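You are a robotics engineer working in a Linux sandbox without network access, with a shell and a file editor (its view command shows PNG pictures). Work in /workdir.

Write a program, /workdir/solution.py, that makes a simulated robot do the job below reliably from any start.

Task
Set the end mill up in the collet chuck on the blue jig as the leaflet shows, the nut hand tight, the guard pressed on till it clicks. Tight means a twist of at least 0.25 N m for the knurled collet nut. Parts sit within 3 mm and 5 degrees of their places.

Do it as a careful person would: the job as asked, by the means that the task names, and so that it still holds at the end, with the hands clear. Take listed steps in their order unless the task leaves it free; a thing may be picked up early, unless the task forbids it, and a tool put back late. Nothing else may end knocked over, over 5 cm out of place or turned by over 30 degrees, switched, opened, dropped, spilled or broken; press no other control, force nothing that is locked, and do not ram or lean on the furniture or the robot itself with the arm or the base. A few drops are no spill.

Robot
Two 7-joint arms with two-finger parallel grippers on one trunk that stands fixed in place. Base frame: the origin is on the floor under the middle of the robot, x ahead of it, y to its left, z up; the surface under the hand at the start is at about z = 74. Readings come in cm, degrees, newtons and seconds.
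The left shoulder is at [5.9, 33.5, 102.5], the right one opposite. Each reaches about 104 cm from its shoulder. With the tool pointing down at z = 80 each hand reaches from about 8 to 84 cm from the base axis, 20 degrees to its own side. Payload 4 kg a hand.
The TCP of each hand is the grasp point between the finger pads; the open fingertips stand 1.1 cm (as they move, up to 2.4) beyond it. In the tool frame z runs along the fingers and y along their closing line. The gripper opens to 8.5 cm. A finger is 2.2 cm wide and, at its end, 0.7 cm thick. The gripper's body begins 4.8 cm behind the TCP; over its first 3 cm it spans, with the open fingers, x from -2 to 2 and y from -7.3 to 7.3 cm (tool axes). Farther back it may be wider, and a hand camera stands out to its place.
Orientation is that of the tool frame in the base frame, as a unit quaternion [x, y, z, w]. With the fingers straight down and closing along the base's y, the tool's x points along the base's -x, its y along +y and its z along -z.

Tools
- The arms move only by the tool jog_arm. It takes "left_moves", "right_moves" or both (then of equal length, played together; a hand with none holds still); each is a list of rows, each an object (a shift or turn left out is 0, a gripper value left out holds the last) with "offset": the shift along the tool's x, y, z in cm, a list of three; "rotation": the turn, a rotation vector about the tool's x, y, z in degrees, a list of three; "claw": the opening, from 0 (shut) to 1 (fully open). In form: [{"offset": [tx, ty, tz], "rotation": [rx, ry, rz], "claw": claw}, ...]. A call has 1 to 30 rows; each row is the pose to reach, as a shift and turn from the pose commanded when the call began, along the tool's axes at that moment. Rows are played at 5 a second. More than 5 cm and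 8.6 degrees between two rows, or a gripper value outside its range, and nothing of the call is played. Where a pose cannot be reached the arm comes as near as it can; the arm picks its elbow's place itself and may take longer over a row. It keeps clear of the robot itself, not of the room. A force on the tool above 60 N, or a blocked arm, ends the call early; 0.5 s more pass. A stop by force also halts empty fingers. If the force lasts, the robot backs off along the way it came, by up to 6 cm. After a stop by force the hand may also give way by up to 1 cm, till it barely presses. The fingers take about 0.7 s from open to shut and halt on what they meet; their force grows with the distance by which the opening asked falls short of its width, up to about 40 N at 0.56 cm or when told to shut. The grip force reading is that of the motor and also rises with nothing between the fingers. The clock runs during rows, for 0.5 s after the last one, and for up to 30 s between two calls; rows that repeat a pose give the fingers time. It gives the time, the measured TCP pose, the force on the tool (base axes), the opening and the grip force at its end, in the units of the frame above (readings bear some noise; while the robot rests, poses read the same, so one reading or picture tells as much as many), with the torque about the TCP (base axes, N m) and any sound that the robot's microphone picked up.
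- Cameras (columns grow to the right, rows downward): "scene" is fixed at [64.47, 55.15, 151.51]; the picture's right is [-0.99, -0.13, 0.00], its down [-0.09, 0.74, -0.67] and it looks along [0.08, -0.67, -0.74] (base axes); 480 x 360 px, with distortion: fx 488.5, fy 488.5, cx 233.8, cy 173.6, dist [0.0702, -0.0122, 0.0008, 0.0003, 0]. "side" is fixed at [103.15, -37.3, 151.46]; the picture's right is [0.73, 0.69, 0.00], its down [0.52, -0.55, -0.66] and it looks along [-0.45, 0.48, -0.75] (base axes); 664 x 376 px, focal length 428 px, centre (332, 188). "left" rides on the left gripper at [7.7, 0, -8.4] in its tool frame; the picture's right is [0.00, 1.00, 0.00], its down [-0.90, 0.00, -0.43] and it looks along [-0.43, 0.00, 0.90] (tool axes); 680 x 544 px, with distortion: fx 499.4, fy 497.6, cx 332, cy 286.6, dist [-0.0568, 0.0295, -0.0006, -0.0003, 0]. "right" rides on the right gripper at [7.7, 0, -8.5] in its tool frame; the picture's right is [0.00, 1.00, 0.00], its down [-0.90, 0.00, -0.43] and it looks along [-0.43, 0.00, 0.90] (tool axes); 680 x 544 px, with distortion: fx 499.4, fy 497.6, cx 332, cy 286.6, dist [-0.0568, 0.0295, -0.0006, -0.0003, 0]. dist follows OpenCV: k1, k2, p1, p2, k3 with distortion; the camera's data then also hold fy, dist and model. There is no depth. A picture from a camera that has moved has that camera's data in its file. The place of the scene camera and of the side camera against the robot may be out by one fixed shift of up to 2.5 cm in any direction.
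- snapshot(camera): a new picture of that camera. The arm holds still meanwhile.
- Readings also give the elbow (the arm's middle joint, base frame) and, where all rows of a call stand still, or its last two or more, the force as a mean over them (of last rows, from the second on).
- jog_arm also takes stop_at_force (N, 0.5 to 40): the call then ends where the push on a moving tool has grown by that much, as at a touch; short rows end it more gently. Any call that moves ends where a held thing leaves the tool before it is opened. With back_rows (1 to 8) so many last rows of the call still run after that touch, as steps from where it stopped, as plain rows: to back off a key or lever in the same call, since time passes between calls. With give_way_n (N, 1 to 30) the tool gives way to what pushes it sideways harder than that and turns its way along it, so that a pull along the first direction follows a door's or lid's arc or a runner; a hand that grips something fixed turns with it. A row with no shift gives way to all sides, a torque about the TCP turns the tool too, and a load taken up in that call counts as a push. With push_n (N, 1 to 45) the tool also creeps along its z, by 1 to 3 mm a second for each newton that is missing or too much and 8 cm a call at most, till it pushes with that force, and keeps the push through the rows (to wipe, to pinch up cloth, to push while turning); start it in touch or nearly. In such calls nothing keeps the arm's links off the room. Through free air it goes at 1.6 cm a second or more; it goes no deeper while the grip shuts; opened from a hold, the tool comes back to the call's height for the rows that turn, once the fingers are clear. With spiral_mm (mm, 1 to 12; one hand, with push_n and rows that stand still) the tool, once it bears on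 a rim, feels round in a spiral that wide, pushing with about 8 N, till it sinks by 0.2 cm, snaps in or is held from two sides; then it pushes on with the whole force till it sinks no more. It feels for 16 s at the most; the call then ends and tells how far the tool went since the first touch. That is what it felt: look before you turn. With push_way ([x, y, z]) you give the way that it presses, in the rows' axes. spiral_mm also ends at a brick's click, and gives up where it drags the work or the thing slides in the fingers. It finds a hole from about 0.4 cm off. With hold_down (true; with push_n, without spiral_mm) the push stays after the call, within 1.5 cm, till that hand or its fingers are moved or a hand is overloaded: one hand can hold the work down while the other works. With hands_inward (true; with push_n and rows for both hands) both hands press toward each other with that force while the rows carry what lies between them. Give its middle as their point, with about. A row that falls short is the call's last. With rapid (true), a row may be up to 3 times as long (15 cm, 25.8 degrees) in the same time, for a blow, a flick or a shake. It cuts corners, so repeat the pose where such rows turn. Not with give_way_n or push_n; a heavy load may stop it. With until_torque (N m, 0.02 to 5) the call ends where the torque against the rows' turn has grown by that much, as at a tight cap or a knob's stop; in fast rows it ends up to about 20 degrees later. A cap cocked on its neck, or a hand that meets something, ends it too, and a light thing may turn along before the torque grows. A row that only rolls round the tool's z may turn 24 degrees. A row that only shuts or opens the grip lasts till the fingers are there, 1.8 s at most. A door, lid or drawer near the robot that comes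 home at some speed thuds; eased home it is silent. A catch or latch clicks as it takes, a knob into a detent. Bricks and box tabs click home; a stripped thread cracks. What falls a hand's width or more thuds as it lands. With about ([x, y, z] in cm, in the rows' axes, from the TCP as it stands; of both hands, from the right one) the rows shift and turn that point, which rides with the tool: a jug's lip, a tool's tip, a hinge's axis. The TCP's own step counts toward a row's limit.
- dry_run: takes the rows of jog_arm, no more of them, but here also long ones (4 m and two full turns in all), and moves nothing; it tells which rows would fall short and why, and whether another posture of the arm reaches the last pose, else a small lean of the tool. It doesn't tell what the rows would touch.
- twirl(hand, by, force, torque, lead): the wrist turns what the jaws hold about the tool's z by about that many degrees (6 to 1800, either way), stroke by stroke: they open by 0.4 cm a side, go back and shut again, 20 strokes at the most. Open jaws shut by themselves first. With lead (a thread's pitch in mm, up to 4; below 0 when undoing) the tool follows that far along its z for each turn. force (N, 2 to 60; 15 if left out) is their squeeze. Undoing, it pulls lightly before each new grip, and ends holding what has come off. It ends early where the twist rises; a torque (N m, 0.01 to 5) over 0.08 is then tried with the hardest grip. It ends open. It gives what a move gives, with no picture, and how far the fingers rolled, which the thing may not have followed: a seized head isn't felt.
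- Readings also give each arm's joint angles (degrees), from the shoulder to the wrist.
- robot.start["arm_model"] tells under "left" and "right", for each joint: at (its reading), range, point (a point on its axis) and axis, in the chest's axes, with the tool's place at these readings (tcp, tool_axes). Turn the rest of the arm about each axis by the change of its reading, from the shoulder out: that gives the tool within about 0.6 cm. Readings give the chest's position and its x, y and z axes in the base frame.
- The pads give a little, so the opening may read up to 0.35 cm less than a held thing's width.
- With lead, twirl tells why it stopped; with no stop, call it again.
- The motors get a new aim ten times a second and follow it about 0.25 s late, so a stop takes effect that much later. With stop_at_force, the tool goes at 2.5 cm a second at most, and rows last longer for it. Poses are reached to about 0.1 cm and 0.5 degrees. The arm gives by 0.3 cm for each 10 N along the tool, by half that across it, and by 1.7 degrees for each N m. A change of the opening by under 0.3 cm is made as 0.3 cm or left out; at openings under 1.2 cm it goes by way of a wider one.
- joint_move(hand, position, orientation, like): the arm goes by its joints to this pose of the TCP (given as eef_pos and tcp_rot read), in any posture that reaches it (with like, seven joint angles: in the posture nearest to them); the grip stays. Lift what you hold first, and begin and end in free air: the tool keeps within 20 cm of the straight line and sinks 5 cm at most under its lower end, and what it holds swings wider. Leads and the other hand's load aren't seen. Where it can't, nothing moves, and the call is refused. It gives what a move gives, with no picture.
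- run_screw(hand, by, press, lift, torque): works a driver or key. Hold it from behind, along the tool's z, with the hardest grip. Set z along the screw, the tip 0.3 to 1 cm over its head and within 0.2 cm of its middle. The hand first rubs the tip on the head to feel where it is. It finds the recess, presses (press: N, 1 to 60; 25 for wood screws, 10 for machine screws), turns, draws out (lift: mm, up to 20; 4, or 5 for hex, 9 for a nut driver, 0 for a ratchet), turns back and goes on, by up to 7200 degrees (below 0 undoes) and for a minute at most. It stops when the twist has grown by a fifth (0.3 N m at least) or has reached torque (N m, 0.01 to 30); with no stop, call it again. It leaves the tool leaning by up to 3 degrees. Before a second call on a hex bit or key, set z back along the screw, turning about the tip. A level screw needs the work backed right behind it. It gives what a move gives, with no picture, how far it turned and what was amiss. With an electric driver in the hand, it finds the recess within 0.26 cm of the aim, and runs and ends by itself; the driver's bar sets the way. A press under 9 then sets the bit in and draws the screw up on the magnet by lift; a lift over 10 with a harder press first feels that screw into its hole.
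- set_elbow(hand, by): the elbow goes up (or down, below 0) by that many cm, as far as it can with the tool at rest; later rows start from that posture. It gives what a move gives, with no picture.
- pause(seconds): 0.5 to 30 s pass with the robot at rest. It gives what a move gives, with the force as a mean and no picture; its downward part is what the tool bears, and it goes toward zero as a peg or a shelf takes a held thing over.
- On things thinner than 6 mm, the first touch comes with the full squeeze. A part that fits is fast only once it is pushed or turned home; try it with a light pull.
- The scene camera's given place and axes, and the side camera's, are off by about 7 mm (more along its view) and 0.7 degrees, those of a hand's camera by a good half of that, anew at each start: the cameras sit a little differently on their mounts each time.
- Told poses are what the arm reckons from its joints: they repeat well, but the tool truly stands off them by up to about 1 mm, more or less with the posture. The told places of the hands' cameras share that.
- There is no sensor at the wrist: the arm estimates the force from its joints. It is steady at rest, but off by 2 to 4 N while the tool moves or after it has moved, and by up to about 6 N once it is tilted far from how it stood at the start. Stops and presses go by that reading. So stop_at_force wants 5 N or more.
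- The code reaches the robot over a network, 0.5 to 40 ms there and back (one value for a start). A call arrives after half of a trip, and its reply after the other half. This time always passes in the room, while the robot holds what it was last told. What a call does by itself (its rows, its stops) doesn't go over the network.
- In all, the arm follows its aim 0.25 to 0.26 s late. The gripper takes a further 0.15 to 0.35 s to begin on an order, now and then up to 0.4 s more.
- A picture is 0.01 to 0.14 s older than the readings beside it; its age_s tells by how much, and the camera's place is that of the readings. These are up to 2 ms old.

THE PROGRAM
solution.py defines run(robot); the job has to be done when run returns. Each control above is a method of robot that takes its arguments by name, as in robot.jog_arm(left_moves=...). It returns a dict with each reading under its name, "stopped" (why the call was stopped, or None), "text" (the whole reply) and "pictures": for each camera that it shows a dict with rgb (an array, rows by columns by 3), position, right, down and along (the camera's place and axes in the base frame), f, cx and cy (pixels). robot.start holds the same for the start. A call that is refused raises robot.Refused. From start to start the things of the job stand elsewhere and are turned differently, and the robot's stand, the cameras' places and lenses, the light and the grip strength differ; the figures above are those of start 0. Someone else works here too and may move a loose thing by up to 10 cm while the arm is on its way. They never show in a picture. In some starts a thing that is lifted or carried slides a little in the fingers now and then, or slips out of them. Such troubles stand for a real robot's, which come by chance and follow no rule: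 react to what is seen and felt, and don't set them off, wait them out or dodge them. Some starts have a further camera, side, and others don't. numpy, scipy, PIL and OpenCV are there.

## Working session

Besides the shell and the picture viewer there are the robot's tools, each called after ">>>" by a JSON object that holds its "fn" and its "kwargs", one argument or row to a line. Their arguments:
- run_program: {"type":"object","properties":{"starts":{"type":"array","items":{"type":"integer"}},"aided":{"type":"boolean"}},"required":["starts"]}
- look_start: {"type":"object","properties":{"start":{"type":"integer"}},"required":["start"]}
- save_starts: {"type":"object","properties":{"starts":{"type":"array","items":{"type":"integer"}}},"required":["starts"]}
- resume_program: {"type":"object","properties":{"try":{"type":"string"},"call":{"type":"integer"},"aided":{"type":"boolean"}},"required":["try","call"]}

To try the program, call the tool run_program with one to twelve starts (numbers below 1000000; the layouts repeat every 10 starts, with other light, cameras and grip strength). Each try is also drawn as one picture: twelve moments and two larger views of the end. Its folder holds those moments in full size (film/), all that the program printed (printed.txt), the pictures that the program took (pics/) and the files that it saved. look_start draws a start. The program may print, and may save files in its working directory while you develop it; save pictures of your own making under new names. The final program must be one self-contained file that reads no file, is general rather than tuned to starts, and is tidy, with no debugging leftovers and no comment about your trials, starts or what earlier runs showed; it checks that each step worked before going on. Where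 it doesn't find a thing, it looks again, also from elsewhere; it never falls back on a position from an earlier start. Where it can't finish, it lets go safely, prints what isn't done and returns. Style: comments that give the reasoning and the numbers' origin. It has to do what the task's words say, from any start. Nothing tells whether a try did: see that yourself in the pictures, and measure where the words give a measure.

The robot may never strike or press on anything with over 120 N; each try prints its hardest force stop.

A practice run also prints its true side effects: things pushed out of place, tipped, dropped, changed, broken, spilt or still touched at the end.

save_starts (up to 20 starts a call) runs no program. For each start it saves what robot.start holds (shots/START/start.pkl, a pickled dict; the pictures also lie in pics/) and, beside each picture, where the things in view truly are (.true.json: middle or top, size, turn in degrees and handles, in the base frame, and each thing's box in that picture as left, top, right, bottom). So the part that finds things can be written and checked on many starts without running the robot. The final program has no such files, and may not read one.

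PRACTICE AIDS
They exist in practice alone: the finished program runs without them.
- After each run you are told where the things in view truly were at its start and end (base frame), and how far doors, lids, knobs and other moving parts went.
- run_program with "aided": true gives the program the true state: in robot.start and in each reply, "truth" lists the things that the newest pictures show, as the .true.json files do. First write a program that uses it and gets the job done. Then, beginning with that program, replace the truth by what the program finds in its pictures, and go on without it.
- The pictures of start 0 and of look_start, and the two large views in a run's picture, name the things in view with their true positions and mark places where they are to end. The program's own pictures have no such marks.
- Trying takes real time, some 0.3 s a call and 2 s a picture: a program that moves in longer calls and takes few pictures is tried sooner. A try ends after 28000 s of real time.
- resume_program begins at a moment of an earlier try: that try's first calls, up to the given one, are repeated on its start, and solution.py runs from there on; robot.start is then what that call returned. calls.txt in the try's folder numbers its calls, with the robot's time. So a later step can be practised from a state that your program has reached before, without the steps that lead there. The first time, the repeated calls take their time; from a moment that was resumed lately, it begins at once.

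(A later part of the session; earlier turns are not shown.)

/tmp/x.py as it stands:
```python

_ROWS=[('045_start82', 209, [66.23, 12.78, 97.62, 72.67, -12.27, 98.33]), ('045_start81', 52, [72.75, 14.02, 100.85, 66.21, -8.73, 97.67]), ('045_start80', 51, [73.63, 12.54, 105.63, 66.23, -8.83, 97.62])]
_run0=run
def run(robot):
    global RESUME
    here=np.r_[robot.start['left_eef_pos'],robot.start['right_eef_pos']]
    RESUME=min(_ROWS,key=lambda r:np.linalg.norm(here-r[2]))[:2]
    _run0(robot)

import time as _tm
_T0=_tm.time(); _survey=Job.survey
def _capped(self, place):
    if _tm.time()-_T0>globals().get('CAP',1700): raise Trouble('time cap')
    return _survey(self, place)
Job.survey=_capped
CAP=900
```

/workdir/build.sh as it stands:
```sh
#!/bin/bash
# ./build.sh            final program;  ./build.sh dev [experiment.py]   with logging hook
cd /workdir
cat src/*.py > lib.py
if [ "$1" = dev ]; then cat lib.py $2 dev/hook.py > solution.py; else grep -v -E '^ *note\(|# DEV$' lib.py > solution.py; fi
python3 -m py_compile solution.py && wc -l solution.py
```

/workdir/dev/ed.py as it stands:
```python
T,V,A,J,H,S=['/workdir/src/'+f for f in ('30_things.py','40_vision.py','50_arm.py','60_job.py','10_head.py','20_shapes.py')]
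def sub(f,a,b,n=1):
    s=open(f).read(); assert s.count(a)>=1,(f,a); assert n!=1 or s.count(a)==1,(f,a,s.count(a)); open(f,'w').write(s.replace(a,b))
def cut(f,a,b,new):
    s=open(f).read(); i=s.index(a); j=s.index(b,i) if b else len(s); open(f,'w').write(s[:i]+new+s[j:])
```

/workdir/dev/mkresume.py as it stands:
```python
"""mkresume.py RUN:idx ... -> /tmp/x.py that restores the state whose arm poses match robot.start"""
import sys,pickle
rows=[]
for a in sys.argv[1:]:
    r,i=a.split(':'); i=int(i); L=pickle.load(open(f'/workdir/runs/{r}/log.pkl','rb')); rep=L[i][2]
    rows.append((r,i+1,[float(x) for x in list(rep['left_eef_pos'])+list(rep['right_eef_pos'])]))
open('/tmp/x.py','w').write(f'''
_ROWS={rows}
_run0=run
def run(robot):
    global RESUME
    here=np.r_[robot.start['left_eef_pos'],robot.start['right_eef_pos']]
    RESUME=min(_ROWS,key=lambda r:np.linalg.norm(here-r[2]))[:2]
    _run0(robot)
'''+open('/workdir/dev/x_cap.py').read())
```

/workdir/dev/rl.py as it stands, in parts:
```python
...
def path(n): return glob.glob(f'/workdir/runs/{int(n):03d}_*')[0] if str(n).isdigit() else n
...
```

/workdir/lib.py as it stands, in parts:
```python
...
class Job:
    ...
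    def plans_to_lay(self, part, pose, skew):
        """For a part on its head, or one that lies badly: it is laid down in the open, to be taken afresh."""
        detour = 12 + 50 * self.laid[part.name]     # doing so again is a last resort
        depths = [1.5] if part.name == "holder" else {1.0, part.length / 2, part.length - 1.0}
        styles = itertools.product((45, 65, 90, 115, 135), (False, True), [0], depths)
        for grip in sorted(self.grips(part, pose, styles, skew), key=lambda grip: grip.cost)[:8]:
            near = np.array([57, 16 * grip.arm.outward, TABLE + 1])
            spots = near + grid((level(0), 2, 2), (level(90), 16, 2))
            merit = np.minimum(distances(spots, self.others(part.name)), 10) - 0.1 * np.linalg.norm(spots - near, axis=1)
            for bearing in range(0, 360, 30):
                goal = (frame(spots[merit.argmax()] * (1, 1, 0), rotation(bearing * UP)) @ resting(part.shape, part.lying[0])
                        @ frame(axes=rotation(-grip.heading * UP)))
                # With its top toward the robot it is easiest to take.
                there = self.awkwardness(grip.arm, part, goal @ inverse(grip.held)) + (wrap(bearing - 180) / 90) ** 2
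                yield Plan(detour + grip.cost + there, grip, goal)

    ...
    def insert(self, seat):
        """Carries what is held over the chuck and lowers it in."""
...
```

```bash
cd /workdir && cat src/10_head.py src/50_arm.py
```

```text
"""Sets an end mill up in the collet chuck on the blue jig.

Lengths are in cm, angles in degrees, forces in N; poses are 4 x 4 matrices.
"""
import contextlib
import copy
import functools
import itertools
import re
from collections import Counter, namedtuple

import cv2
import numpy as np
from scipy.ndimage import map_coordinates
from scipy.spatial.transform import Rotation

UP = np.array([0.0, 0.0, 1.0])
TABLE = 74.0                    # height of the table top, as the task gives it
TABLE_FRONT = 48.5              # x of its near edge


class Trouble(Exception):
    """A step did not work out; the message says how."""


# --------------------------------------------------------------------------- poses

def frame(place=(0, 0, 0), axes=np.eye(3)):
    pose = np.eye(4)
    pose[:3, :3], pose[:3, 3] = axes, place
    return pose


def rotation(vector):
    return Rotation.from_rotvec(vector, degrees=True).as_matrix()


def turn_of(axes):
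    """The rotation vector of a rotation matrix."""
    return Rotation.from_matrix(axes).as_rotvec(degrees=True)


def unit(vector):
    return vector / (np.linalg.norm(vector, axis=-1, keepdims=True) + 1e-12)


def apply(pose, points):
    return np.asarray(points, float) @ pose[:3, :3].T + pose[:3, 3]


def inverse(pose):
    return frame(-pose[:3, :3].T @ pose[:3, 3], pose[:3, :3].T)


def shifted(pose, by):
    return frame(pose[:3, 3] + by, pose[:3, :3])


def turned(pose, vector, pivot):
    """The pose, turned by a rotation vector about a point (both in the base frame)."""
    turn = rotation(vector)
    return frame(pivot + turn @ (pose[:3, 3] - pivot), turn @ pose[:3, :3])


def between(first, last, share):
    """The pose that far along the straight way from one pose to another."""
    turn = turn_of(last[:3, :3] @ first[:3, :3].T)
    return frame(first[:3, 3] + share * (last[:3, 3] - first[:3, 3]),
                 rotation(share * turn) @ first[:3, :3])


def apart(first, last):
    """Distance and angle between two poses."""
    step = inverse(first) @ last
    return np.linalg.norm(step[:3, 3]), np.linalg.norm(turn_of(step[:3, :3]))


def swing_to(start, goal):
    """The shortest rotation vector that takes one direction into another."""
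    normal = np.cross(start, goal)
    return unit(normal) * np.degrees(np.arctan2(np.linalg.norm(normal), np.dot(start, goal)))


def level(heading):
    return np.array([np.cos(np.radians(heading)), np.sin(np.radians(heading)), 0.0])


def heading_of(vector):
    return np.degrees(np.arctan2(vector[1], vector[0]))


def wrap(angle, period=360):
    return (angle + period / 2) % period - period / 2


def tool_axes(heading, tilt, under=False):
    """Fingers leaning by tilt from straight down toward heading, closing line level, camera on top or under."""
    z = np.sin(np.radians(tilt)) * level(heading) - np.cos(np.radians(tilt)) * UP
    y = level(heading + (90 if under else -90))
    return np.column_stack([np.cross(y, z), y, z])


def steps(reach, step):
    """Even steps from -reach to reach, through zero."""
    return step * np.arange(-round(reach / step), round(reach / step) + 1)


def grid(*spans):
    """All sums of steps along some directions; a span is (direction, reach, step)."""
    shifts = np.zeros((1, 3))
    for direction, reach, step in spans:
        shifts = (shifts[:, None] + np.outer(steps(reach, step), direction)).reshape(-1, 3)
    return shifts


# --------------------------------------------------------------------------- the arms

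OPEN = 8.5
WALL = 50                       # an elbow that is 52 cm out to the side meets the wall at the table's end
ELBOW_OUT = 44                  # so postures keep it within this


def viewpoint(target, distance, axes):
    """The tool pose with these axes at which the hand's camera looks at target from that distance."""
    return frame(target - axes @ apply(CAMERA, (0, 0, distance)), axes)


class Arm:
    def __init__(self, rig, side):
        self.rig, self.side = rig, side
        self.outward = 1 if side == "left" else -1      # the sign of y on this arm's side
        self.offsets = []                               # how far from CAMERA each picture says it was taken
        self.mount = np.eye(4)                          # how the camera truly sits off CAMERA
        model = rig.reading["arm_model"][side]
        points = np.array(model["point"], float)
        self.shoulder = points[1] + rig.reading["chest position"]
        self.limits = np.array(model["range"], float)
        self.signs = np.array([-self.outward, 1, self.outward, 1, self.outward, 1, self.outward])
        self.upper, self.fore, self.hand = np.linalg.norm(
            np.diff([points[1], points[3], points[5], model["tcp"]], axis=0), axis=1)

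    def read(self, name):
        return np.array(self.rig.reading[f"{self.side}_{name}"], float)

    @property
    def pose(self):
        return frame(self.read("eef_pos"), Rotation.from_quat(self.read("tcp_rot")).as_matrix())

    @property
    def gap(self):
        return float(self.read("finger_gap"))

    @property
    def body(self):
        return Body(hand_shape(round(self.gap, 2)), self.pose)

    @property
    def other(self):
        return self.rig.right if self is self.rig.left else self.rig.left

    def postures(self, pose):
        """Sets of joint angles that reach a tool pose, and how awkward each is (inf: not to be taken).

        With all joints at zero the arm points straight up, the tool's x backward, and the axes are
        z y z y z y z; the arms' angles are mirror images. So shoulder and wrist are Euler angles,
        and the elbow is free on a circle about the line between them. The wrist stays bent the
        way it is at the start: turning it over swings the tool wide.
        """
        wrist = pose[:3, 3] - self.hand * pose[:3, 2] - self.shoulder
        span = np.linalg.norm(wrist)
        cosine = (span ** 2 - self.upper ** 2 - self.fore ** 2) / (2 * self.upper * self.fore)
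        if abs(cosine) > 0.96:                          # all but stretched, or folded
            return np.full((1, 7), np.nan), np.full(1, np.inf)
        bend, way = np.degrees(np.arccos(cosine)), wrist / span
        along = (span ** 2 + self.upper ** 2 - self.fore ** 2) / (2 * span)
        swivel = np.arange(-10, 100, 5.0)               # from elbow on top to elbow out at the side
        top = unit(UP - way[2] * way) * np.sqrt(self.upper ** 2 - along ** 2)
        elbows = along * way + Rotation.from_rotvec(np.outer(-self.outward * swivel, way), degrees=True).apply(top)
        z, y = unit(elbows), unit(np.cross(elbows, wrist))
        upper = Rotation.from_matrix(np.stack([np.cross(y, z), y, z], -1))
        hand = (upper * Rotation.from_euler("y", bend, degrees=True)).inv() * Rotation.from_matrix(
            pose[:3, :3] * [-1, -1, 1])
        angles = self.signs * np.c_[upper.as_euler("ZYZ", degrees=True), np.full(len(swivel), bend),
                                    hand.as_euler("ZYZ", degrees=True)]
        room = np.minimum(angles - self.limits[:, 0], self.limits[:, 1] - angles).min(1)
        sideways = self.outward * (elbows[:, 1] + self.shoulder[1])
        cost = (((swivel - 30) / 30) ** 2 + (angles[:, 4] / 120) ** 2
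                + (np.maximum(35 - angles[:, 5], 0) / 12) ** 2      # a straight wrist jams
                + (max(32 - bend, 0) / 8) ** 2                      # a straight elbow leaves no reach to spare
                + (np.maximum(30 - room, 0) / 12) ** 2)
        cost[(room < 6) | (sideways > ELBOW_OUT) | (sideways < 20)] = np.inf
        return angles, cost

    def strain(self, pose):
        return self.postures(pose)[1].min()

    def reached(self, joints):
        """The tool pose at these joint angles, within about a cm."""
        angles = joints * self.signs
        upper = Rotation.from_euler("ZYZ", angles[:3], degrees=True).as_matrix()
        fore = upper @ rotation([0, angles[3], 0])
        hand = fore @ Rotation.from_euler("ZYZ", angles[4:], degrees=True).as_matrix()
        return frame(self.shoulder + self.upper * upper[:, 2] + self.fore * fore[:, 2] + self.hand * hand[:, 2],
                     hand * [-1, -1, 1])

    def route(self, start, goal, joints, skin, obstacles, straight):
        """The lowest clear way up from start, across, and down to goal, or None.

        Across is a straight line or else an even turn of all joints. Gives the two upper corners
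        and the joints at the second.
        """
        shares = np.linspace(0, 1, 15)
        for height in np.arange(min(start[2, 3], goal[2, 3]), TABLE + 42, 1.5):
            first, last = (shifted(end, max(height - end[2, 3], 0) * UP) for end in (start, goal))
            angles, _ = self.postures(first)
            leaving = angles[abs(angles - joints).sum(1).argmin()] if height > start[2, 3] else joints
            angles, cost = self.postures(last)
            # The elbow stays about where it is on the way down, so its place has to suit the goal too.
            cost = cost + (abs(angles - leaving).max(1) / 100) ** 2 + np.minimum(self.postures(goal)[1], 30)
            if not np.isfinite(cost).any():
                continue
            arriving = angles[cost.argmin()]
            way = [between(first, last, share) for share in shares]
            if not straight:
                direct, way = way, [self.reached(leaving + share * (arriving - leaving)) for share in shares]
                # joint_move refuses ways that sink 5 cm or stray 20 cm.
                if (min(pose[2, 3] for pose in way) < min(first[2, 3], last[2, 3]) - 3.5
                        or max(apart(*pair)[0] for pair in zip(way, direct)) > 17):
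                    continue
            if distances(np.vstack([apply(pose, skin) for pose in way]), obstacles).min() > (1.5 if straight else 4):
                return first, last, arriving
        return None

    def ways(self, goal, skin, obstacles, loaded):
        """The clear ways to above a pose, the simplest first; each is a list of legs (straight, *route)."""
        def through(stops, straight):
            pose, joints, legs = self.pose, self.read("joint angles"), []
            for stop in stops:
                route = self.route(pose, stop, joints, skin, obstacles, straight)
                if route is None:
                    return
                _, pose, joints = route
                legs.append((straight, *route))
            yield legs

        # Jogs go straight but let the elbow drift, so they serve for carrying and for short ways.
        distance, angle = apart(self.pose, goal)
        if angle < 70 and loaded or angle < 15 and distance < 12:
            yield from through([goal], True)
        # A load is turned bit by bit on its way, low and well in from the table's edge: it might fall.
        for count in (1, 2, 3) * loaded:
            yield from through([between(self.pose, goal, (leg + 1) / count) for leg in range(count)], False)
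        # Else large turns of the hand are made at a hub: high up and near the shoulder.
        for x, height in [(62, 28)] * loaded + [(56, 36)]:
            hub = np.array([x, 22 * self.outward, TABLE + height])
            over, under = (frame(hub, tool_axes(-15 * self.outward, 20, under)) for under in (False, True))
            for before, after in (([], []), ([frame(hub, self.pose[:3, :3])], [frame(hub, goal[:3, :3])])):
                for stops in ([], [over], [under], [over, under], [under, over]):
                    yield from through([*before, *stops, *after, goal], False)
        yield from through([goal], True)

    def travel(self, goal, obstacles, load=None):
        """Takes the hand, with a load (a Body in the tool frame), over the obstacles to a pose; tells whether it got there."""
        skin = hand_shape(round(self.gap, 1)).skin
        if load is not None:
            skin = np.vstack([skin, apply(load.pose, load.shape.skin)])
        for legs in self.ways(goal, skin, obstacles, load is not None):
            with contextlib.suppress(Trouble):                  # refused: then it is the next way
                return all(self.follow(*leg) for leg in legs) and self.arrive(goal) and apart(self.pose, goal)[0] < 0.6
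        return False

    def follow(self, straight, first, last, joints):
        if not self.arrive(first):
            return False
        if straight:
            return self.arrive(last)
        return not self.rig.call("joint_move", hand=self.side, position=last[:3, 3].tolist(), like=joints.tolist(),
                                 orientation=Rotation.from_matrix(last[:3, :3]).as_quat().tolist())["stopped"]

    def arrive(self, pose):
        """Goes straight to a pose unless it is there already; tells whether it got there."""
        distance, angle = apart(self.pose, pose)
        return distance < 0.25 and angle < 1.5 or not self.move(pose)["stopped"]

    def play(self, poses, **options):
        """One jog through absolute poses."""
        rows = [{"offset": step[:3, 3].tolist(), "rotation": turn_of(step[:3, :3]).tolist()}
                for step in inverse(self.pose) @ np.array(poses)]
        return self.rig.call("jog_arm", **{f"{self.side}_moves": rows}, **options)

    def leeway(self):
        """How much farther out the elbow may go; where that is little, it is first drawn in."""
        if self.outward * self.read("elbow")[1] > ELBOW_OUT + 1:
            with contextlib.suppress(Trouble):
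                self.rig.call("set_elbow", hand=self.side, by=3)
        return max(WALL - self.outward * self.read("elbow")[1], 3)

    def move(self, pose, step=3.0, **options):
        """Goes straight to a pose in rows of step cm; gives the reply of the last call."""
        while True:
            leeway = self.leeway()
            distance, angle = apart(self.pose, pose)
            count = int(max(distance / step, angle / 7)) + 1
            # In a jog the elbow may drift by as much as the wrist goes, so a long way is taken in stretches.
            rows = min(count, 30, int(np.ceil(count * leeway / (distance + self.hand * np.radians(angle) + 0.01))))
            poses = [between(self.pose, pose, (row + 1) / count) for row in range(rows)]
            reply = self.play(poses, **options)
            distance, angle = apart(self.pose, poses[-1])
            if rows == count or reply["stopped"] or distance > 1 or angle > 3:
                return reply

    def open(self, gap):
        return self.rig.call("jog_arm", **{f"{self.side}_moves": [{"claw": float(np.clip(gap / OPEN, 0, 1))}] * 3})

    def clear_view(self):
        """Opens the jaws, which otherwise stand in the camera's way."""
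        if self.gap < OPEN - 0.3:
            self.open(OPEN)

    def look(self):
        picture = self.rig.robot.snapshot(camera=self.side)["pictures"][self.side]
        # The told place may lie a fixed cm off the drawn one, and is then no nearer to the truth; so that is taken out.
        self.offsets.append(apply(inverse(self.pose @ CAMERA), picture["position"]))
        view = View(picture, self.side, [self.body, self.other.body], np.mean(self.offsets, axis=0))
        view.pose = view.told @ self.mount
        return view


class Rig:
    """The robot with its latest readings."""

    def __init__(self, robot):
        self.robot, self.reading = robot, robot.start
        self.arms = self.left, self.right = Arm(self, "left"), Arm(self, "right")
        self.clicks = 0                                 # how many the microphone has picked up

    def call(self, name, **arguments):
        try:
            self.reading = getattr(self.robot, name)(**arguments)
        except self.robot.Refused as refusal:
            raise Trouble(f"{name} was refused ({refusal})") from refusal
        self.clicks += bool(re.search("heard.*(snap|click)", self.reading["text"]))
        if "outside" in (self.reading["stopped"] or ""):
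            raise Trouble("an arm has met something in the room")
        return self.reading
```

```bash
cd /workdir && python3 - <<'E'
import sys
sys.path.insert(0,'dev')
from ed import *
sub(J,'''        detour = 12 + 50 * self.laid[part.name]     # doing so again is a last resort
        depths = [1.5] if part.name == "holder" else {1.0, part.length / 2, part.length - 1.0}
''','''        heavy = part.name == "holder"               # carried level by its nose, it may twist out of the jaws
        detour = 12 + 50 * (self.laid[part.name] + heavy)       # so that, or laying a part down again, is a last resort
        depths = [1.5] if heavy else {1.0, part.length / 2, part.length - 1.0}
''')
E
python3 dev/mkresume.py 045_start81:51; echo "CAP=900" >> /tmp/x.py; cat /tmp/x.py | head -30; ./build.sh dev /tmp/x.py; python3 dev/lint.py
```

```text
_ROWS=[('045_start81', 52, [72.75, 14.02, 100.85, 66.21, -8.73, 97.67])]
_run0=run
def run(robot):
    global RESUME
    here=np.r_[robot.start['left_eef_pos'],robot.start['right_eef_pos']]
    RESUME=min(_ROWS,key=lambda r:np.linalg.norm(here-r[2]))[:2]
    _run0(robot)

import time as _tm
_T0=_tm.time(); _survey=Job.survey
def _capped(self, place):
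    if _tm.time()-_T0>globals().get('CAP',1700): raise Trouble('time cap')
    return _survey(self, place)
Job.survey=_capped
CAP=900
1787 solution.py
unused var run RESUME
unused import traceback
unused var _new JOB
unused import glob
unused global CAP
long 1345 162
long 1636 148
long 1731 137
long 1743 197
long 1752 133
long 1763 155
long 1773 143
long 1783 132
1788 lines
```

>>> {"fn": "resume_program", "kwargs": {
  "try": "045_start81",
  "call": 51
}}

```text
start 81: the program ran to its end; ended at 856 s after 300 calls; force stops 0; side effects: none; picture: runs/048_start81/film.png
truly, at the start (base frame, cm): taper holder middle [73.4, 25.1, 81.8], turned -70.0 degrees; collet middle [69.5, -16.3, 77.3], turned -78.0 degrees; long end mill middle [70.7, -22.2, 78.8], turned -78.0 degrees; knurled collet nut middle [57.8, -5.0, 75.3], turned -102.0 degrees; tip guard middle [71.9, -28.1, 77.2], turned -78.0 degrees; holder stand middle [73.4, 25.1, 78.4], turned -105.0 degrees; collet block middle [70.7, -22.2, 75.3], turned -78.0 degrees
truly, at the end (base frame, cm): taper holder middle [73.0, 2.0, 81.8], turned -89.0 degrees; long end mill middle [73.0, 2.1, 89.6], turned -75.0 degrees; knurled collet nut middle [73.0, 2.0, 88.1], turned -75.0 degrees; tip guard middle [73.0, 2.1, 92.7], turned -79.0 degrees; holder stand middle [73.2, 25.1, 78.4], turned -105.0 degrees; collet block middle [70.5, -22.2, 75.3], turned -78.0 degrees; leaflet middle [96.0, 15.3, 87.3], turned -96.0 degrees
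[56] To put the holder in place: the holder does not sit right.
[300] Done.
```

View /workdir/runs/048_start81/film.png

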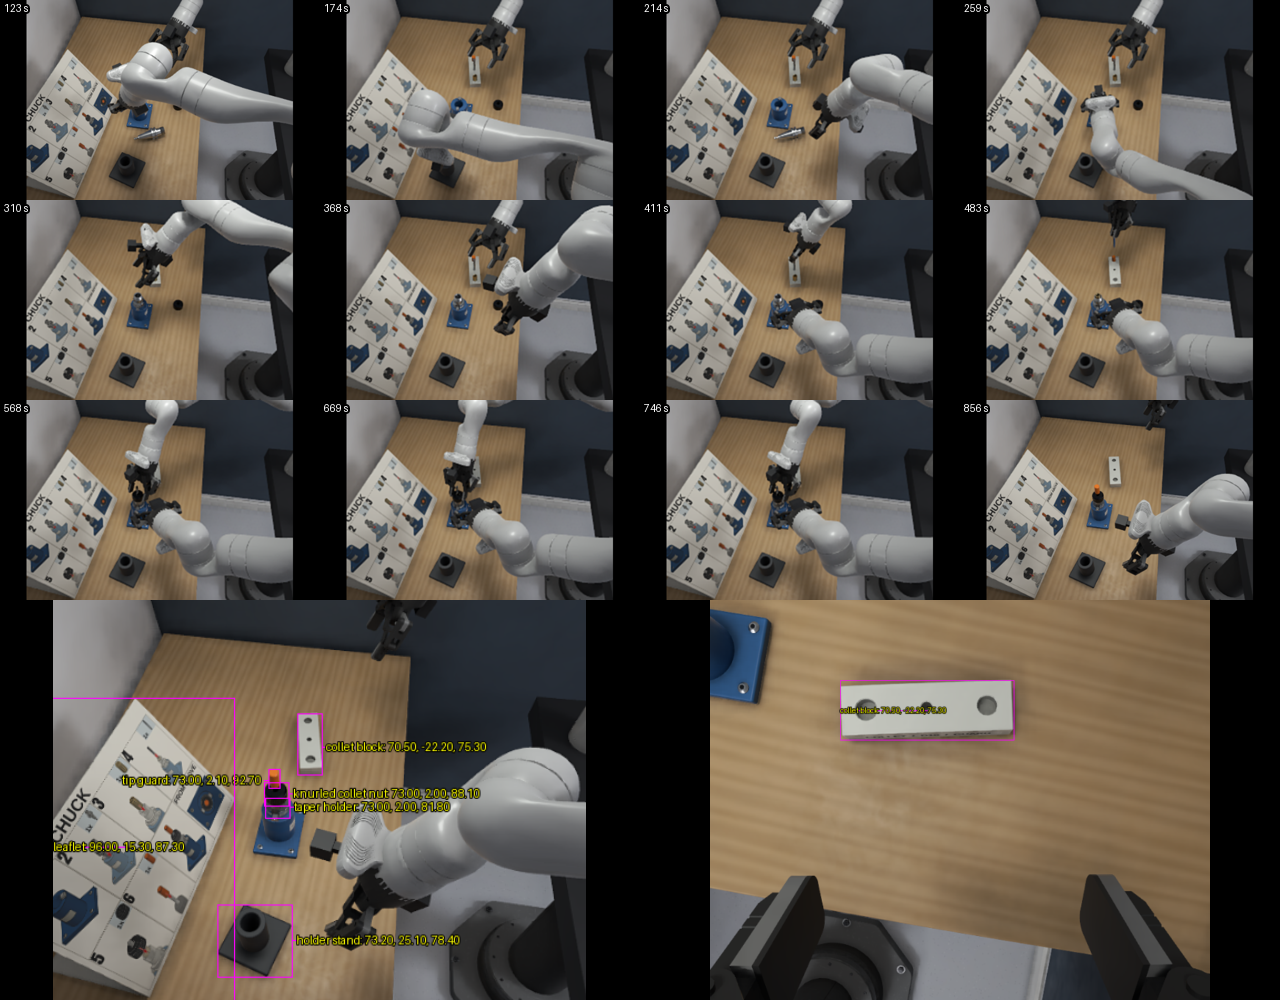

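```bash
cd /workdir && ./build.sh && python3 dev/lint.py && cp solution.py kept/v3_candidate.py && cat src/30_things.py src/40_vision.py
```

```text
1682 solution.py
unused def run
1683 lines


# --------------------------------------------------------------------------- the things
# All sizes are measured from pictures. The jig and the racks have their origin in the middle of
# their foot, the parts in the middle of the end that is on top in the chuck.

SCREWS = list(itertools.product((-3.2, 3.2), (-4.8, 4.8)))
JIG = Shape([Box((-4.47, -5.97, 0), (4.47, 5.97, 1.08)), Turned([(1.1, 3.2), (8.76, 3.2)], [(0, 1.7)]),
             *(Box((-0.7, 1.8 * side, 8.8), (0.7, 3.1 * side, 9.8)) for side in (-1, 1)),       # the keys
             *(Box((x - 0.3, y - 0.3, 1), (x + 0.3, y + 0.3, 1.57)) for x, y in SCREWS)],
            rings=[(8.76, 3.2), (8.76, 1.7)] + [(1.575, 0.2, x, y) for x, y in SCREWS],
            flanks=[(1.5, 3.2, 8.6, 3.2)], lines=rectangle(4.476, 5.972, 1.08))
STAND = Shape([Box((-5, -5, 0), (5, 5, 0.8)), Turned([(0.8, 2.5), (8.8, 2.5)])],
              flanks=[(1, 2.5, 8.7, 2.5)], lines=rectangle(5, 5, 0.8), spacing=0.25)
BLOCK = Shape([Box((-8.5, -2.5, 0), (8.5, 2.5, 2.6))], lines=rectangle(8.5, 2.5, 2.6), spacing=0.25)

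SLOTS = [ends for x, y in itertools.product((-1, 1), (-0.805, 0.805)) for ends in (
    [(1.62 * x, y, -3.2), (2.15 * x, y, -3.2)], [(1.62 * x, y, -3.2), (1.62 * x, 0, -3.2)],
    [(1.62 * x, y, -3.2), (1.62 * x, y, -5.18)],
    [(2.15 * x, y, -3.2), (2.15 * x, y, -3.8)], [(2.15 * x, y, -4.6), (2.15 * x, y, -5.18)])]
HOLDER = Shape([Turned([(-3.2, 1.45), (-0.1, 1.5), (0, 1.38)], [(-0.2, 1.02), (0, 1.16)]),      # nose
                Slotted([(-5.18, 2.29), (-3.2, 2.29)]),                                         # flange
                Turned([(-10.4, 0.86), (-5.18, 1.6)]), Turned([(-12.3, 0.4), (-10.4, 0.4)])],   # taper, stud
               rings=[(0, 1.38), (0, 1.16), (-0.2, 1.02), (-1.6, 1.5), (-3.2, 2.29), (-5.18, 2.29), (-10.4, 0.86)],
               flanks=[(-3.1, 1.45, -0.1, 1.5), (-10.2, 0.885, -5.2, 1.6), (-11.6, 0.4, -10.5, 0.4)],
               lines=SLOTS, spacing=0.1)
COLLET = Shape([Turned([(-3.8, 0.9), (-3.6, 1), (-0.2, 1), (0, 0.9)],                            # both ends are alike
                       [(-3.8, 0.63), (-3.67, 0.52), (-0.13, 0.52), (0, 0.63)])],
               rings=[(0, 0.9), (0, 0.63), (-0.13, 0.52), (-3.67, 0.52), (-3.8, 0.63), (-3.8, 0.9)],
               flanks=[(-3.6, 1, -0.2, 1)], spacing=0.08)
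MILL = Shape([Turned([(-8.9, 0.5), (0, 0.5)])], rings=[(0, 0.5), (-8.9, 0.48)],
             flanks=[(-8.8, 0.5, -3.4, 0.5), (-3.4, 0.47, -0.1, 0.47)], spacing=0.08)
NUT = Shape([Turned([(-2.6, 2.07), (-0.4, 2.07), (0, 1.78)], [(-0.4, 1.58), (-0.39, 0.71)])],
            rings=[(0, 1.78), (0, 0.71), (-0.4, 2.07), (-2.6, 2.07), (-2.6, 1.6)],
            flanks=[(-2.5, 2.09, -0.5, 2.09)], spacing=0.12)
GUARD = Shape([Turned([(-3.6, 0.9), (-0.2, 0.9), (0, 0.76)], [(-3.6, 0.72), (-3.4, 0.52), (-0.41, 0.52), (-0.4, -9)])],
              rings=[(0, 0.76), (-0.2, 0.9), (-3.6, 0.9), (-3.4, 0.52)], flanks=[(-3.5, 0.9, -0.2, 0.9)], spacing=0.08)

# A hand's camera in the tool frame, as told; its axes are its right, its down and the way it looks.
CAMERA = frame((7.69, 0, -8.475), rotation([0, -25.47, 0]) @ rotation([0, 0, 90]))


def finger_reach(gap):
    """How far the fingertips stand beyond the TCP: they ride on links 5.7 long."""
    return np.sqrt(5.73 ** 2 - (gap / 2 - 0.46) ** 2) - 3.21


@functools.lru_cache(maxsize=None)
def hand_shape(gap):
    """A hand at an opening (rounded by the caller), with the edges of its pads that its camera sees."""
    tip, half, lines = finger_reach(gap), gap / 2, []
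    solids = [Turned([(-36, 4.7), (-13.5, 4.7), (-13.4, 4.2), (-8.5, 4.2)]),           # wrist and body
              Box((-3.5, -4, -8.5), (3.5, 4, -6.5)),
              Box((6, -2.2, -8.6), (10, 2.2, -12.5)), Box((-7.3, -2.2, -7.8), (0, 2.2, -12))]   # cameras
    for side in (-1, 1):
        face, strip, back = side * half, side * (half + 0.13), side * (half + 0.64)
        solids += [Box((-1.1, face, tip - 0.4), (1.1, back, tip - 3.8)),
                   Box((-0.7, face, tip), (0.7, back, tip - 0.4)),                      # the corners are rounded
                   Box((-0.7, back, tip - 0.8), (0.7, side * (half + 1.4), tip - 3.8)),
                   Box((-1.5, back, tip - 3.8), (1.5, side * (half + 3.1), tip - 5.8)),
                   Box((-2, side * 0.7, tip - 5.8), (2, side * max(half + 3.1, 6.5), -9))]
        lines += [((1.11, y, tip - 3.7), (1.11, y, tip - 0.6)) for y in (strip, back)]
        lines += [((1.11, strip, tip - 3.8), (1.11, back, tip - 3.8)), ((-0.5, face, tip), (0.5, face, tip)),
                  ((-1.11, face, tip - 2.6), (-1.11, face, tip - 0.6)), ((0.8, face, tip + 0.05), (0.8, back, tip + 0.05))]
    return Shape(solids, lines=lines, spacing=0.1)

# --------------------------------------------------------------------------- seeing

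class View:
    """One picture, freed of distortion, with its camera's pose and the hands that stand in it."""

    def __init__(self, picture, side, hands, offset):
        self.lens = np.array([[picture["f"], 0, picture["cx"]],
                              [0, picture.get("fy", picture["f"]), picture["cy"]], [0, 0, 1.0]])
        rgb = np.asarray(picture["rgb"], np.float32)
        self.size = np.array(rgb.shape[1::-1])
        maps = cv2.initUndistortRectifyMap(self.lens, np.array(picture.get("dist", np.zeros(5)), float),
                                           None, self.lens, rgb.shape[1::-1], cv2.CV_32FC1)
        self.rgb = np.clip(cv2.remap(rgb, *maps, cv2.INTER_CUBIC, borderMode=cv2.BORDER_REPLICATE), 0, 255)
        axes = np.column_stack([picture["right"], picture["down"], picture["along"]])
        self.told = frame(picture["position"] - axes @ offset, Rotation.from_matrix(axes).as_matrix())
        self.pose, self.side = self.told, side
        # The camera's reading is finer than the tool's, so the own hand is placed from it.
        self.hands = [Body(hands[0].shape, self.told @ inverse(CAMERA)), hands[1]]

        # Edges as the colour structure tensor: its trace is the squared contrast, and the complex
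        # number (xx - yy) + 2i xy carries twice the edge's direction. Neither depends on which side
        # is the brighter one, which on shiny metal changes with the view.
        smooth = cv2.GaussianBlur(np.sqrt(self.rgb + 20), (0, 0), 1.0)
        dy, dx = np.gradient(smooth, axis=(0, 1))
        self.contrast = (dx * dx + dy * dy).sum(2)
        self.doubled = ((dx + 1j * dy) ** 2).sum(2).astype(np.complex64)
        # The median stands for the camera's grain and the wood's figure; an edge has to beat both.
        self.edginess = self.doubled / (self.contrast + 9 * np.median(self.contrast))

    def project(self, points, pose=None):
        """Pixels of points of the base frame, as complex numbers: column + i row."""
        local = apply(inverse(self.pose if pose is None else pose), points) @ self.lens.T
        return (local[..., 0] + 1j * local[..., 1]) / np.maximum(local[..., 2], 0.1)

    def point_at(self, pixels, height):
        """Where the rays through these pixels reach a height."""
        pixels = np.asarray(pixels)
        rays = np.stack([pixels.real, pixels.imag, np.ones(pixels.shape)], -1)
        rays = rays @ (self.pose[:3, :3] @ np.linalg.inv(self.lens)).T
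        return self.pose[:3, 3] + rays * ((height - self.pose[2, 3]) / rays[..., 2:])

    def contains(self, pixels, margin=4):
        return ((pixels.real > margin) & (pixels.real < self.size[0] - margin - 1)
                & (pixels.imag > margin) & (pixels.imag < self.size[1] - margin - 1))

    def outline(self, body, others):
        """The body's visible edge points (base frame), their normals and their lengths in the picture."""
        eye = self.pose[:3, 3]
        points, onward = body.shape.outline(apply(inverse(body.pose), eye))
        points, onward = apply(body.pose, points), onward @ body.pose[:3, :3].T
        seen = self.contains(self.project(points)) & (points[:, 2] > TABLE - 0.3)
        seen[seen] = ~hidden(points[seen], eye, [body, *others, *self.hands])
        points, onward = points[seen], onward[seen]
        along = self.project(points + onward / 2) - self.project(points - onward / 2)
        # Rings seen edge-on cover each other; a square of 3 pixels holds 5 pixels of outline at most.
        _, square = np.unique(np.round(self.project(points) / 3), return_inverse=True)
        crowding = np.maximum(np.bincount(square, abs(along)) / 5, 1)[square]
        return points, 1j * along / (abs(along) + 1e-9), abs(along) / crowding

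    def agreement(self, pixels, normals):
        """1 where a clear edge with that normal runs through the pixel, 0 on plain ground, -1 across an edge."""
        columns = np.clip(np.rint(pixels.real).astype(int), 0, self.size[0] - 1)
        rows = np.clip(np.rint(pixels.imag).astype(int), 0, self.size[1] - 1)
        return (self.edginess[rows, columns] * np.conj(normals) ** 2).real * self.contains(pixels, 1)

    def without(self, bodies):
        """A copy in which the hands, the outlines of these bodies and all that is tall of them are rubbed out."""
        coarse = np.add.outer(1j * np.arange(3, self.size[1], 6), np.arange(3, self.size[0], 6))
        known = hidden(self.point_at(coarse.ravel(), TABLE + 2.8), self.pose[:3, 3], self.hands + bodies)
        known = cv2.resize(known.reshape(coarse.shape).astype(np.uint8), tuple(self.size))
        for body in bodies:
            pixels = self.project(self.outline(body, bodies)[0])
            known[pixels.imag.astype(int), pixels.real.astype(int)] = 1
        view = copy.copy(self)
        view.edginess = self.edginess * (cv2.dilate(known, np.ones((5, 5), np.uint8)) == 0)
        return view

    def matches(self, body, others, reach):
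        """Pairs each outline point with the nearest clear edge within reach pixels along its normal."""
        points, normals, lengths = self.outline(body, others)
        offsets = steps(reach + 0.5, 0.5)
        probes = self.project(points)[:, None] + normals[:, None] * offsets
        where = [probes.imag, probes.real]
        strength = np.sqrt(np.maximum(0, map_coordinates(self.contrast, where, order=1) + (
            map_coordinates(self.doubled, where, order=1) * np.conj(normals[:, None]) ** 2).real))
        before, here, after = strength[:, :-2], strength[:, 1:-1], strength[:, 2:]
        merit = np.maximum(self.agreement(probes[:, 1:-1], normals[:, None]), 0) * (here >= before) * (here > after)
        best = np.arange(len(points)), (merit * np.exp(-(offsets[1:-1] / reach) ** 2)).argmax(1)
        peak = 0.25 * (before - after)[best] / np.minimum((before - 2 * here + after)[best], -1e-9)
        found = probes[:, 1:-1][best] + normals * np.clip(peak, -0.5, 0.5)
        return Matches(apply(inverse(body.pose), points), found, normals, merit[best] ** 2 * lengths / 3)


class Matches(namedtuple("Matches", "points pixels normals weights")):
    def misses(self, view, pose, camera=None):
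        """How many pixels the outline of a body at this pose lies off the edges found."""
        return ((view.project(apply(pose, self.points), camera) - self.pixels) * np.conj(self.normals)).real


def settle(misses, weights, change, stiffness):
    """Gauss-Newton on the misses, with a pull of the unknowns toward zero.

    Misses well over 0.7 px lose their weight (Cauchy), so a wrongly paired edge hardly counts.
    """
    nudges = 1e-3 * np.eye(len(change))
    off = misses(change)
    slopes = np.array([misses(change + nudge) - off for nudge in nudges]) * 1e3
    for softness in (4, 2, 1, 0.7, 0.7, 0.7):
        pull = slopes * weights / (1 + (off / softness) ** 2)
        change = change - np.linalg.solve(pull @ slopes.T + stiffness * np.eye(len(change)),
                                          pull @ off + stiffness * change)
        off = misses(change)
    return change


def scores(views, body, others, shifts=np.zeros((1, 3))):
    """The mean agreement along the body's outline in the views, for each shift of the body."""
    total, length = np.zeros(len(shifts)), 30.0     # the head start keeps scraps of outline from scoring
    for view in views:
        points, normals, lengths = view.outline(body, others)
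        total += np.concatenate([view.agreement(view.project(points + batch[:, None]), normals) @ lengths
                                 for batch in np.array_split(shifts, len(shifts) // 100 + 1)])      # to spare memory
        length += lengths.sum()
    return total / length


def search(views, shape, poses, shifts, others):
    """The best of the poses, each tried at all the shifts, and its score."""
    table = np.array([scores(views, Body(shape, pose), others, shifts) for pose in poses])
    which, shift = np.unravel_index(table.argmax(), table.shape)
    return shifted(poses[which], shifts[shift]), table.max()


def refine(views, body, others, slack, about=None):
    """Fits the body's pose to the edges next to its outline; gives the pose and its score.

    slack: how far the body may be expected to shift along and turn about three axes: those of
    the frame about, else those of the base frame through the body's origin.
    """
    start, slack = body.pose, np.array(slack, float)
    about = frame(start[:3, 3]) if about is None else about

    def posed(change):
        change = change * slack
        return about @ frame(change[:3], rotation(change[3:])) @ inverse(about) @ start

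    change = np.zeros(6)
    for reach in (4, 3, 2):
        pairs = [view.matches(Body(body.shape, posed(change)), others, reach) for view in views]
        change = settle(lambda x: np.concatenate([found.misses(view, posed(x)) for view, found in zip(views, pairs)]),
                        np.concatenate([found.weights for found in pairs]), change, 1)
    return posed(change), scores(views, Body(body.shape, posed(change)), others)[0]


def fit_on_table(views, body, others, reach=0.5):
    """The best fit of a thing that rests on the table, within reach of where it is thought to be."""
    middle = apply(body.pose, body.shape.middle)
    step = np.degrees(0.12 / body.shape.radius)
    poses = [turned(body.pose, turn * UP, middle) for turn in steps(2 * step, step)]
    pose, _ = search(views, body.shape, poses, grid((level(0), reach, 0.1), (level(90), reach, 0.1)), others)
    return refine(views, Body(body.shape, pose), others, [0.3, 0.3, 0.05, 0.01, 0.01, 3], frame(middle))


def sweep(view, shape, rest, period, others, count, place=(0, 0), reach=np.inf):
    """Looks over the table, or over what is within reach of a place, for a thing; gives the likeliest poses.

    rest is its pose on the table at the origin; period is the turn after which it looks the same.
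    Its outline from above is slid over a plan of the picture's edges, at each heading in turn.
    """
    points, onward = shape.outline(apply(inverse(rest), 200 * UP))
    points, onward = apply(rest, points), onward @ rest[:3, :3].T @ [1, 1j, 0]
    seen = ~hidden(points, 200 * UP, [Body(shape, rest)])
    height = np.median(points[seen, 2])
    seen &= abs(points[:, 2] - height) < 1.2            # edges at other heights shift with the view
    points, onward = points[seen] @ [1, 1j, 0], onward[seen]

    step = max(0.12, shape.radius / 35)
    plan = np.add.outer(1j * np.arange(-30, 30, step), np.arange(-27, 27, step)) + view.pose[:3, 3] @ [1, 1j, 0]
    pixels = view.project(np.stack([plan.real, plan.imag, np.full(plan.shape, height)], -1))
    along_y, along_x = np.gradient(pixels)
    blur = 0.4 * np.median(abs(along_x))
    edges = view.without(others).edginess
    edges = sum(factor * cv2.remap(cv2.GaussianBlur(half, (0, 0), blur), pixels.real.astype(np.float32),
                                   pixels.imag.astype(np.float32), cv2.INTER_LINEAR)
                for factor, half in ((1, edges.real), (1j, edges.imag)))
    slope = np.conj(np.sqrt(edges))                     # the edges' directions, from the picture into the plan
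    edges = abs(edges) * np.exp(2j * np.angle((slope * along_x).real + 1j * (slope * along_y).real))
    edges = (edges * (plan.real > TABLE_FRONT)).astype(np.complex64)

    half = int(abs(points).max() / step) + 2
    best, best_heading = np.zeros(plan.shape), np.zeros(plan.shape)
    for heading in np.arange(0, period, np.degrees(2 / half)):
        turn = np.exp(1j * np.radians(heading))
        cells = np.rint(points * turn / step) + half * (1 + 1j)
        stencil = np.zeros((2 * half + 1,) * 2, np.complex64)
        np.add.at(stencil, (cells.imag.astype(int), cells.real.astype(int)), (1j * turn * onward) ** 2 / (abs(onward) + 1e-9))
        stencil /= np.maximum(abs(stencil) / step, 1)   # rings seen edge-on cover each other; they count once
        total = cv2.filter2D(edges.real, -1, stencil.real) + cv2.filter2D(edges.imag, -1, stencil.imag)
        best_heading[total > best] = heading
        best = np.maximum(best, total)

    poses = []
    best[abs(plan - complex(*place)) > reach] = 0
    while len(poses) < count and best.any():
        cell = np.unravel_index(best.argmax(), best.shape)
        poses.append(frame((plan[cell].real, plan[cell].imag, 0), rotation(best_heading[cell] * UP)) @ rest)
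        best[abs(plan - plan[cell]) < 0.6 * shape.radius] = 0
    return poses


def credible(view, shape, fits, others):
    """The fits (pose, score) that can be true, the best first.

    A scrap at the picture's rim fits any corner, and two things can't be in one place, but for
    an end that dips into one of the block's holes.
    """
    def possible(skin):
        return (view.contains(view.project(skin)).mean() > 0.85 and skin[:, 2].min() > TABLE - 0.35
                and (distances(skin, others) < -0.25).mean() < 0.15
                and distances((skin.min(0) + skin.max(0))[None] / 2, others)[0] > 0.2)

    return sorted((fit for fit in fits if possible(apply(fit[0], shape.skin))), key=lambda fit: -fit[1])


def distinct(shape, fits):
    """The fits, the best first, without those that only echo a better one close by."""
    kept = []
    for pose, score in sorted(fits, key=lambda fit: -fit[1]):
        middle = apply(pose, shape.middle)
        if all(np.linalg.norm(middle - apply(other, shape.middle)) > 0.7 * shape.radius for other, _ in kept):
            kept.append((pose, score))
    return kept


def resting(shape, tilt):
    """The pose of a shape on the table, its middle over the origin and its axis tilted from upright toward x."""
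    axes = rotation([0, tilt, 0])
    return frame(np.r_[-(axes @ shape.middle)[:2], TABLE - (shape.skin @ axes[2]).min()], axes)


def flipped(shape, pose):
    """The pose with the ends changed round."""
    return turned(pose, 180 * pose[:3, 1], apply(pose, shape.middle))


def respin(view, shape, pose, others, reach=90):
    """The holder's pose, turned about its axis so that its slots fit; the other parts are round.

    The view has to be from above: from the side, a shift of 0.1 cm looks like a turn of 3 degrees.
    """
    if shape is not HOLDER:
        return pose
    spun, _ = search([view], shape, [pose @ frame(axes=rotation(spin * UP)) for spin in steps(reach, 2)], grid(), others)
    spun, _ = refine([view], Body(shape, spun), others, [0.1, 0.1, 0.02, 0.01, 0.01, 3], spun)
    return pose @ frame(axes=rotation(turn_of(pose[:3, :3].T @ spun[:3, :3]) * UP))


def ground(points, others):
    """The height of what is under each point: the table, the stand's plate, the jig's plate or the block."""
    heights = np.full(len(points), TABLE)
    for height in (0.8, 1.08, 2.6):                 # felt for a little under their tops, which are known to 0.15 cm
        heights[distances(points * (1, 1, 0) + (TABLE + 0.85 * height) * UP, others) < 0] = TABLE + height
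    return heights


def fit_standing(views, shape, place, reach, others):
    """The fits within reach of a place of a part that stands on either end."""
    feet = grid((level(0), reach, 0.15), (level(90), reach, 0.15)) + np.r_[place, 0]
    feet[:, 2] = ground(feet, others)
    feet = feet[distances(feet + UP, others) > 0.4] - np.r_[place, TABLE]
    if not len(feet):
        return []
    bare = [view.without(others) for view in views]
    poses = [search(bare, shape, [shifted(resting(shape, tilt), np.r_[place, 0])], feet, [])[0] for tilt in (0, 180)]
    return [fit_on_table(views, Body(shape, pose), others, 0.1) for pose in poses]


def fit_propped(views, shape, poses, shifts, others):
    """The best fit of a part that leans on something: coarsely among the poses and shifts, then finely."""
    pose, _ = search(views, shape, poses, shifts, others)
    step = np.degrees(0.12 / shape.radius)
    poses = [turned(pose, turn, apply(pose, shape.middle)) for turn in grid(*((axis, 2 * step, step) for axis in pose[:3, :2].T))]
    pose, _ = search(views, shape, poses, grid(*((axis, 0.3, 0.1) for axis in np.eye(3))), others)
    pose, score = refine(views, Body(shape, respin(views[0], shape, pose, others)), others,
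                         [0.2, 0.2, 0.2, 3, 3, 3], frame(apply(pose, shape.middle)))
    return pose, score - 0.04                       # with more freedom to fit, it has to fit better


def fit_lying(views, shape, pose, others):
    """The fits of a part that shows at this pose in the first view: flat on the table, or on or against something."""
    pose, score = fit_on_table([views[0].without(others)], Body(shape, pose), [])
    if score < 0.2:                                 # no better than bare wood
        return []
    fits = [fit_on_table(views, Body(shape, respin(views[0], shape, pose, others)), others, 0.2)]
    if distances(apply(pose, shape.skin), others).min() < 1.5:
        middle = apply(pose, shape.middle)
        ray, side = unit(views[0].pose[:3, 3] - middle), unit(np.cross(UP, pose[:3, 2]))
        poses = [shifted(turned(pose, tilt * side, middle), 3.6 * ray) for tilt in steps(45, 5)]
        shifts = grid((ray, 1.8, 0.2), (np.cross(side, UP), shape.radius / 4, 0.2), (side, 0.2, 0.1)) - 1.8 * ray
        pose, score = fit_propped(views, shape, poses, shifts, others)
        if distances(apply(pose, shape.skin), others).min() < 0.35:
            fits.append((pose, score))
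    return fits


def fit_cocked(views, shape, pose, pivot, others):
    """The best fit of a part that has caught aslant; upright it would be at pose, and it leans about pivot (its own z)."""
    leans = [lean for lean in grid((level(0), 56, 8), (level(90), 56, 8)) if np.linalg.norm(lean) < 62]
    return fit_propped(views, shape, [turned(pose, lean, apply(pose, pivot * UP)) for lean in leans],
                       grid(*((axis, 0.8, 0.2) for axis in np.eye(3))), others)


def spot(views, shape, lying, place, reach, others):
    """The fits of a loose part near a place, however it has come to rest. The first view is from above."""
    fits = fit_standing(views, shape, place, reach, others)
    for tilt in lying:
        for pose in sweep(views[0], shape, resting(shape, tilt), 360 if shape is HOLDER else 180, others,
                          9 // len(lying), place, 1.5 * reach):
            fits += fit_lying(views, shape, pose, others)
    return credible(views[0], shape, fits, others)


def flutes(views, pose):
    """How strongly the upper third of a mill at this pose is banded across.

    Its flutes give 0.1 to 0.5, as the light falls; its shank or a straight edge gives about 0.03.
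    """
    bands, lengths = [], []
    for view in views:
        pixels = view.project(apply(pose, np.outer(np.linspace(-3, -0.3, 40), UP)))
        along = pixels[-1] - pixels[0]
        square, slanting = (view.agreement(pixels, along / abs(along) * turn) for turn in (1, 1j ** 0.5))
        bands.append(np.median(square + np.hypot(square, slanting)) / 2)
        lengths.append(abs(along))
    return np.average(bands, weights=lengths)


def register(view, body, others):
    """Shifts the view, with its hand, till a body whose pose is known lies on its edges in it.

    That takes out what the arm reckons wrongly in this posture, some 0.1 cm.
    """
    start, change = view.pose, np.zeros(3)
    for reach in (4, 2):
        found = view.matches(body, others, reach)
        change = settle(lambda x: found.misses(view, body.pose, shifted(start, 0.1 * x)), found.weights, change, 2)
        view.pose = shifted(start, 0.1 * change)
    view.hands[0] = Body(view.hands[0].shape, shifted(view.hands[0].pose, 0.1 * change))
    return view


def calibrate(views, jig):
    """Fits the jig's pose and each camera's seat on its hand to views that show the jig.

    A camera sits off its told place by the same amount in all views. Its own fingers, close by,
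    give its place; the jig, which stands still while it is seen from all sides, gives its aim.
    Returns the jig's pose and the seats by side.
    """
    sides = sorted({view.side for view in views})
    # The unknowns in units of their spread: the jig's place and heading; per camera 0.5 cm and
    # 0.5 degrees; per view 0.06 cm for what the arm reckons wrongly in that posture.
    spread = np.r_[1, 1, 0.3, 3, np.full(6 * len(sides), 0.5), np.full(3 * len(views), 0.06)]

    def unpack(change):
        placing, seats, errors = np.split(change * spread, [4, 4 + 6 * len(sides)])
        mounts = {side: frame(shift, rotation(turn)) for side, (shift, turn) in zip(sides, seats.reshape(-1, 2, 3))}
        return shifted(turned(jig, placing[3] * UP, jig[:3, 3]), placing[:3]), mounts, errors.reshape(-1, 3)

    def misses(change):
        pose, mounts, errors = unpack(change)
        return np.concatenate([found.misses(view, seen, view.told @ mounts[view.side])
                               for view, error, pair in zip(views, errors, pairs)
                               for found, seen in zip(pair, (shifted(pose, -error), view.hands[0].pose))])

    def shift_to(view, body, reach, step):
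        """How far from its pose, within reach cm, the body shows in the view; and its score there."""
        right, down, along = view.pose[:3, :3].T
        poses = [shifted(body.pose, depth * along) for depth in steps(reach, 3 * step)]
        pose, score = search([view], body.shape, poses, grid((right, reach, step), (down, reach, step)), [])
        return pose[:3, 3] - body.pose[:3, 3], score

    change = np.zeros(len(spread))
    for number, side in enumerate(sides):
        tries = [(view, *shift_to(view, view.hands[0], 1.3, 0.05)) for view in views if view.side == side]
        view, shift, _ = max(tries, key=lambda found: found[2])
        change[4 + 6 * number:][:3] = -shift @ view.pose[:3, :3] / 0.5
    for reach in (1.8, 0.2, 0):
        pose, mounts, errors = unpack(change)
        pairs = []
        for view, error in zip(views, errors):
            view.pose = view.told @ mounts[view.side]
            seen = shifted(pose, -error)
            seen = shifted(seen, shift_to(view, Body(JIG, seen), reach, 0.1)[0])
            pairs.append([view.matches(body, [], 3) for body in (Body(JIG, seen), view.hands[0])])
        change = settle(misses, np.concatenate([found.weights for pair in pairs for found in pair]), change, 2)
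    pose, mounts, errors = unpack(change)
    for view, error in zip(views, errors):
        view.pose = shifted(view.told @ mounts[view.side], error)
    return pose, mounts
```

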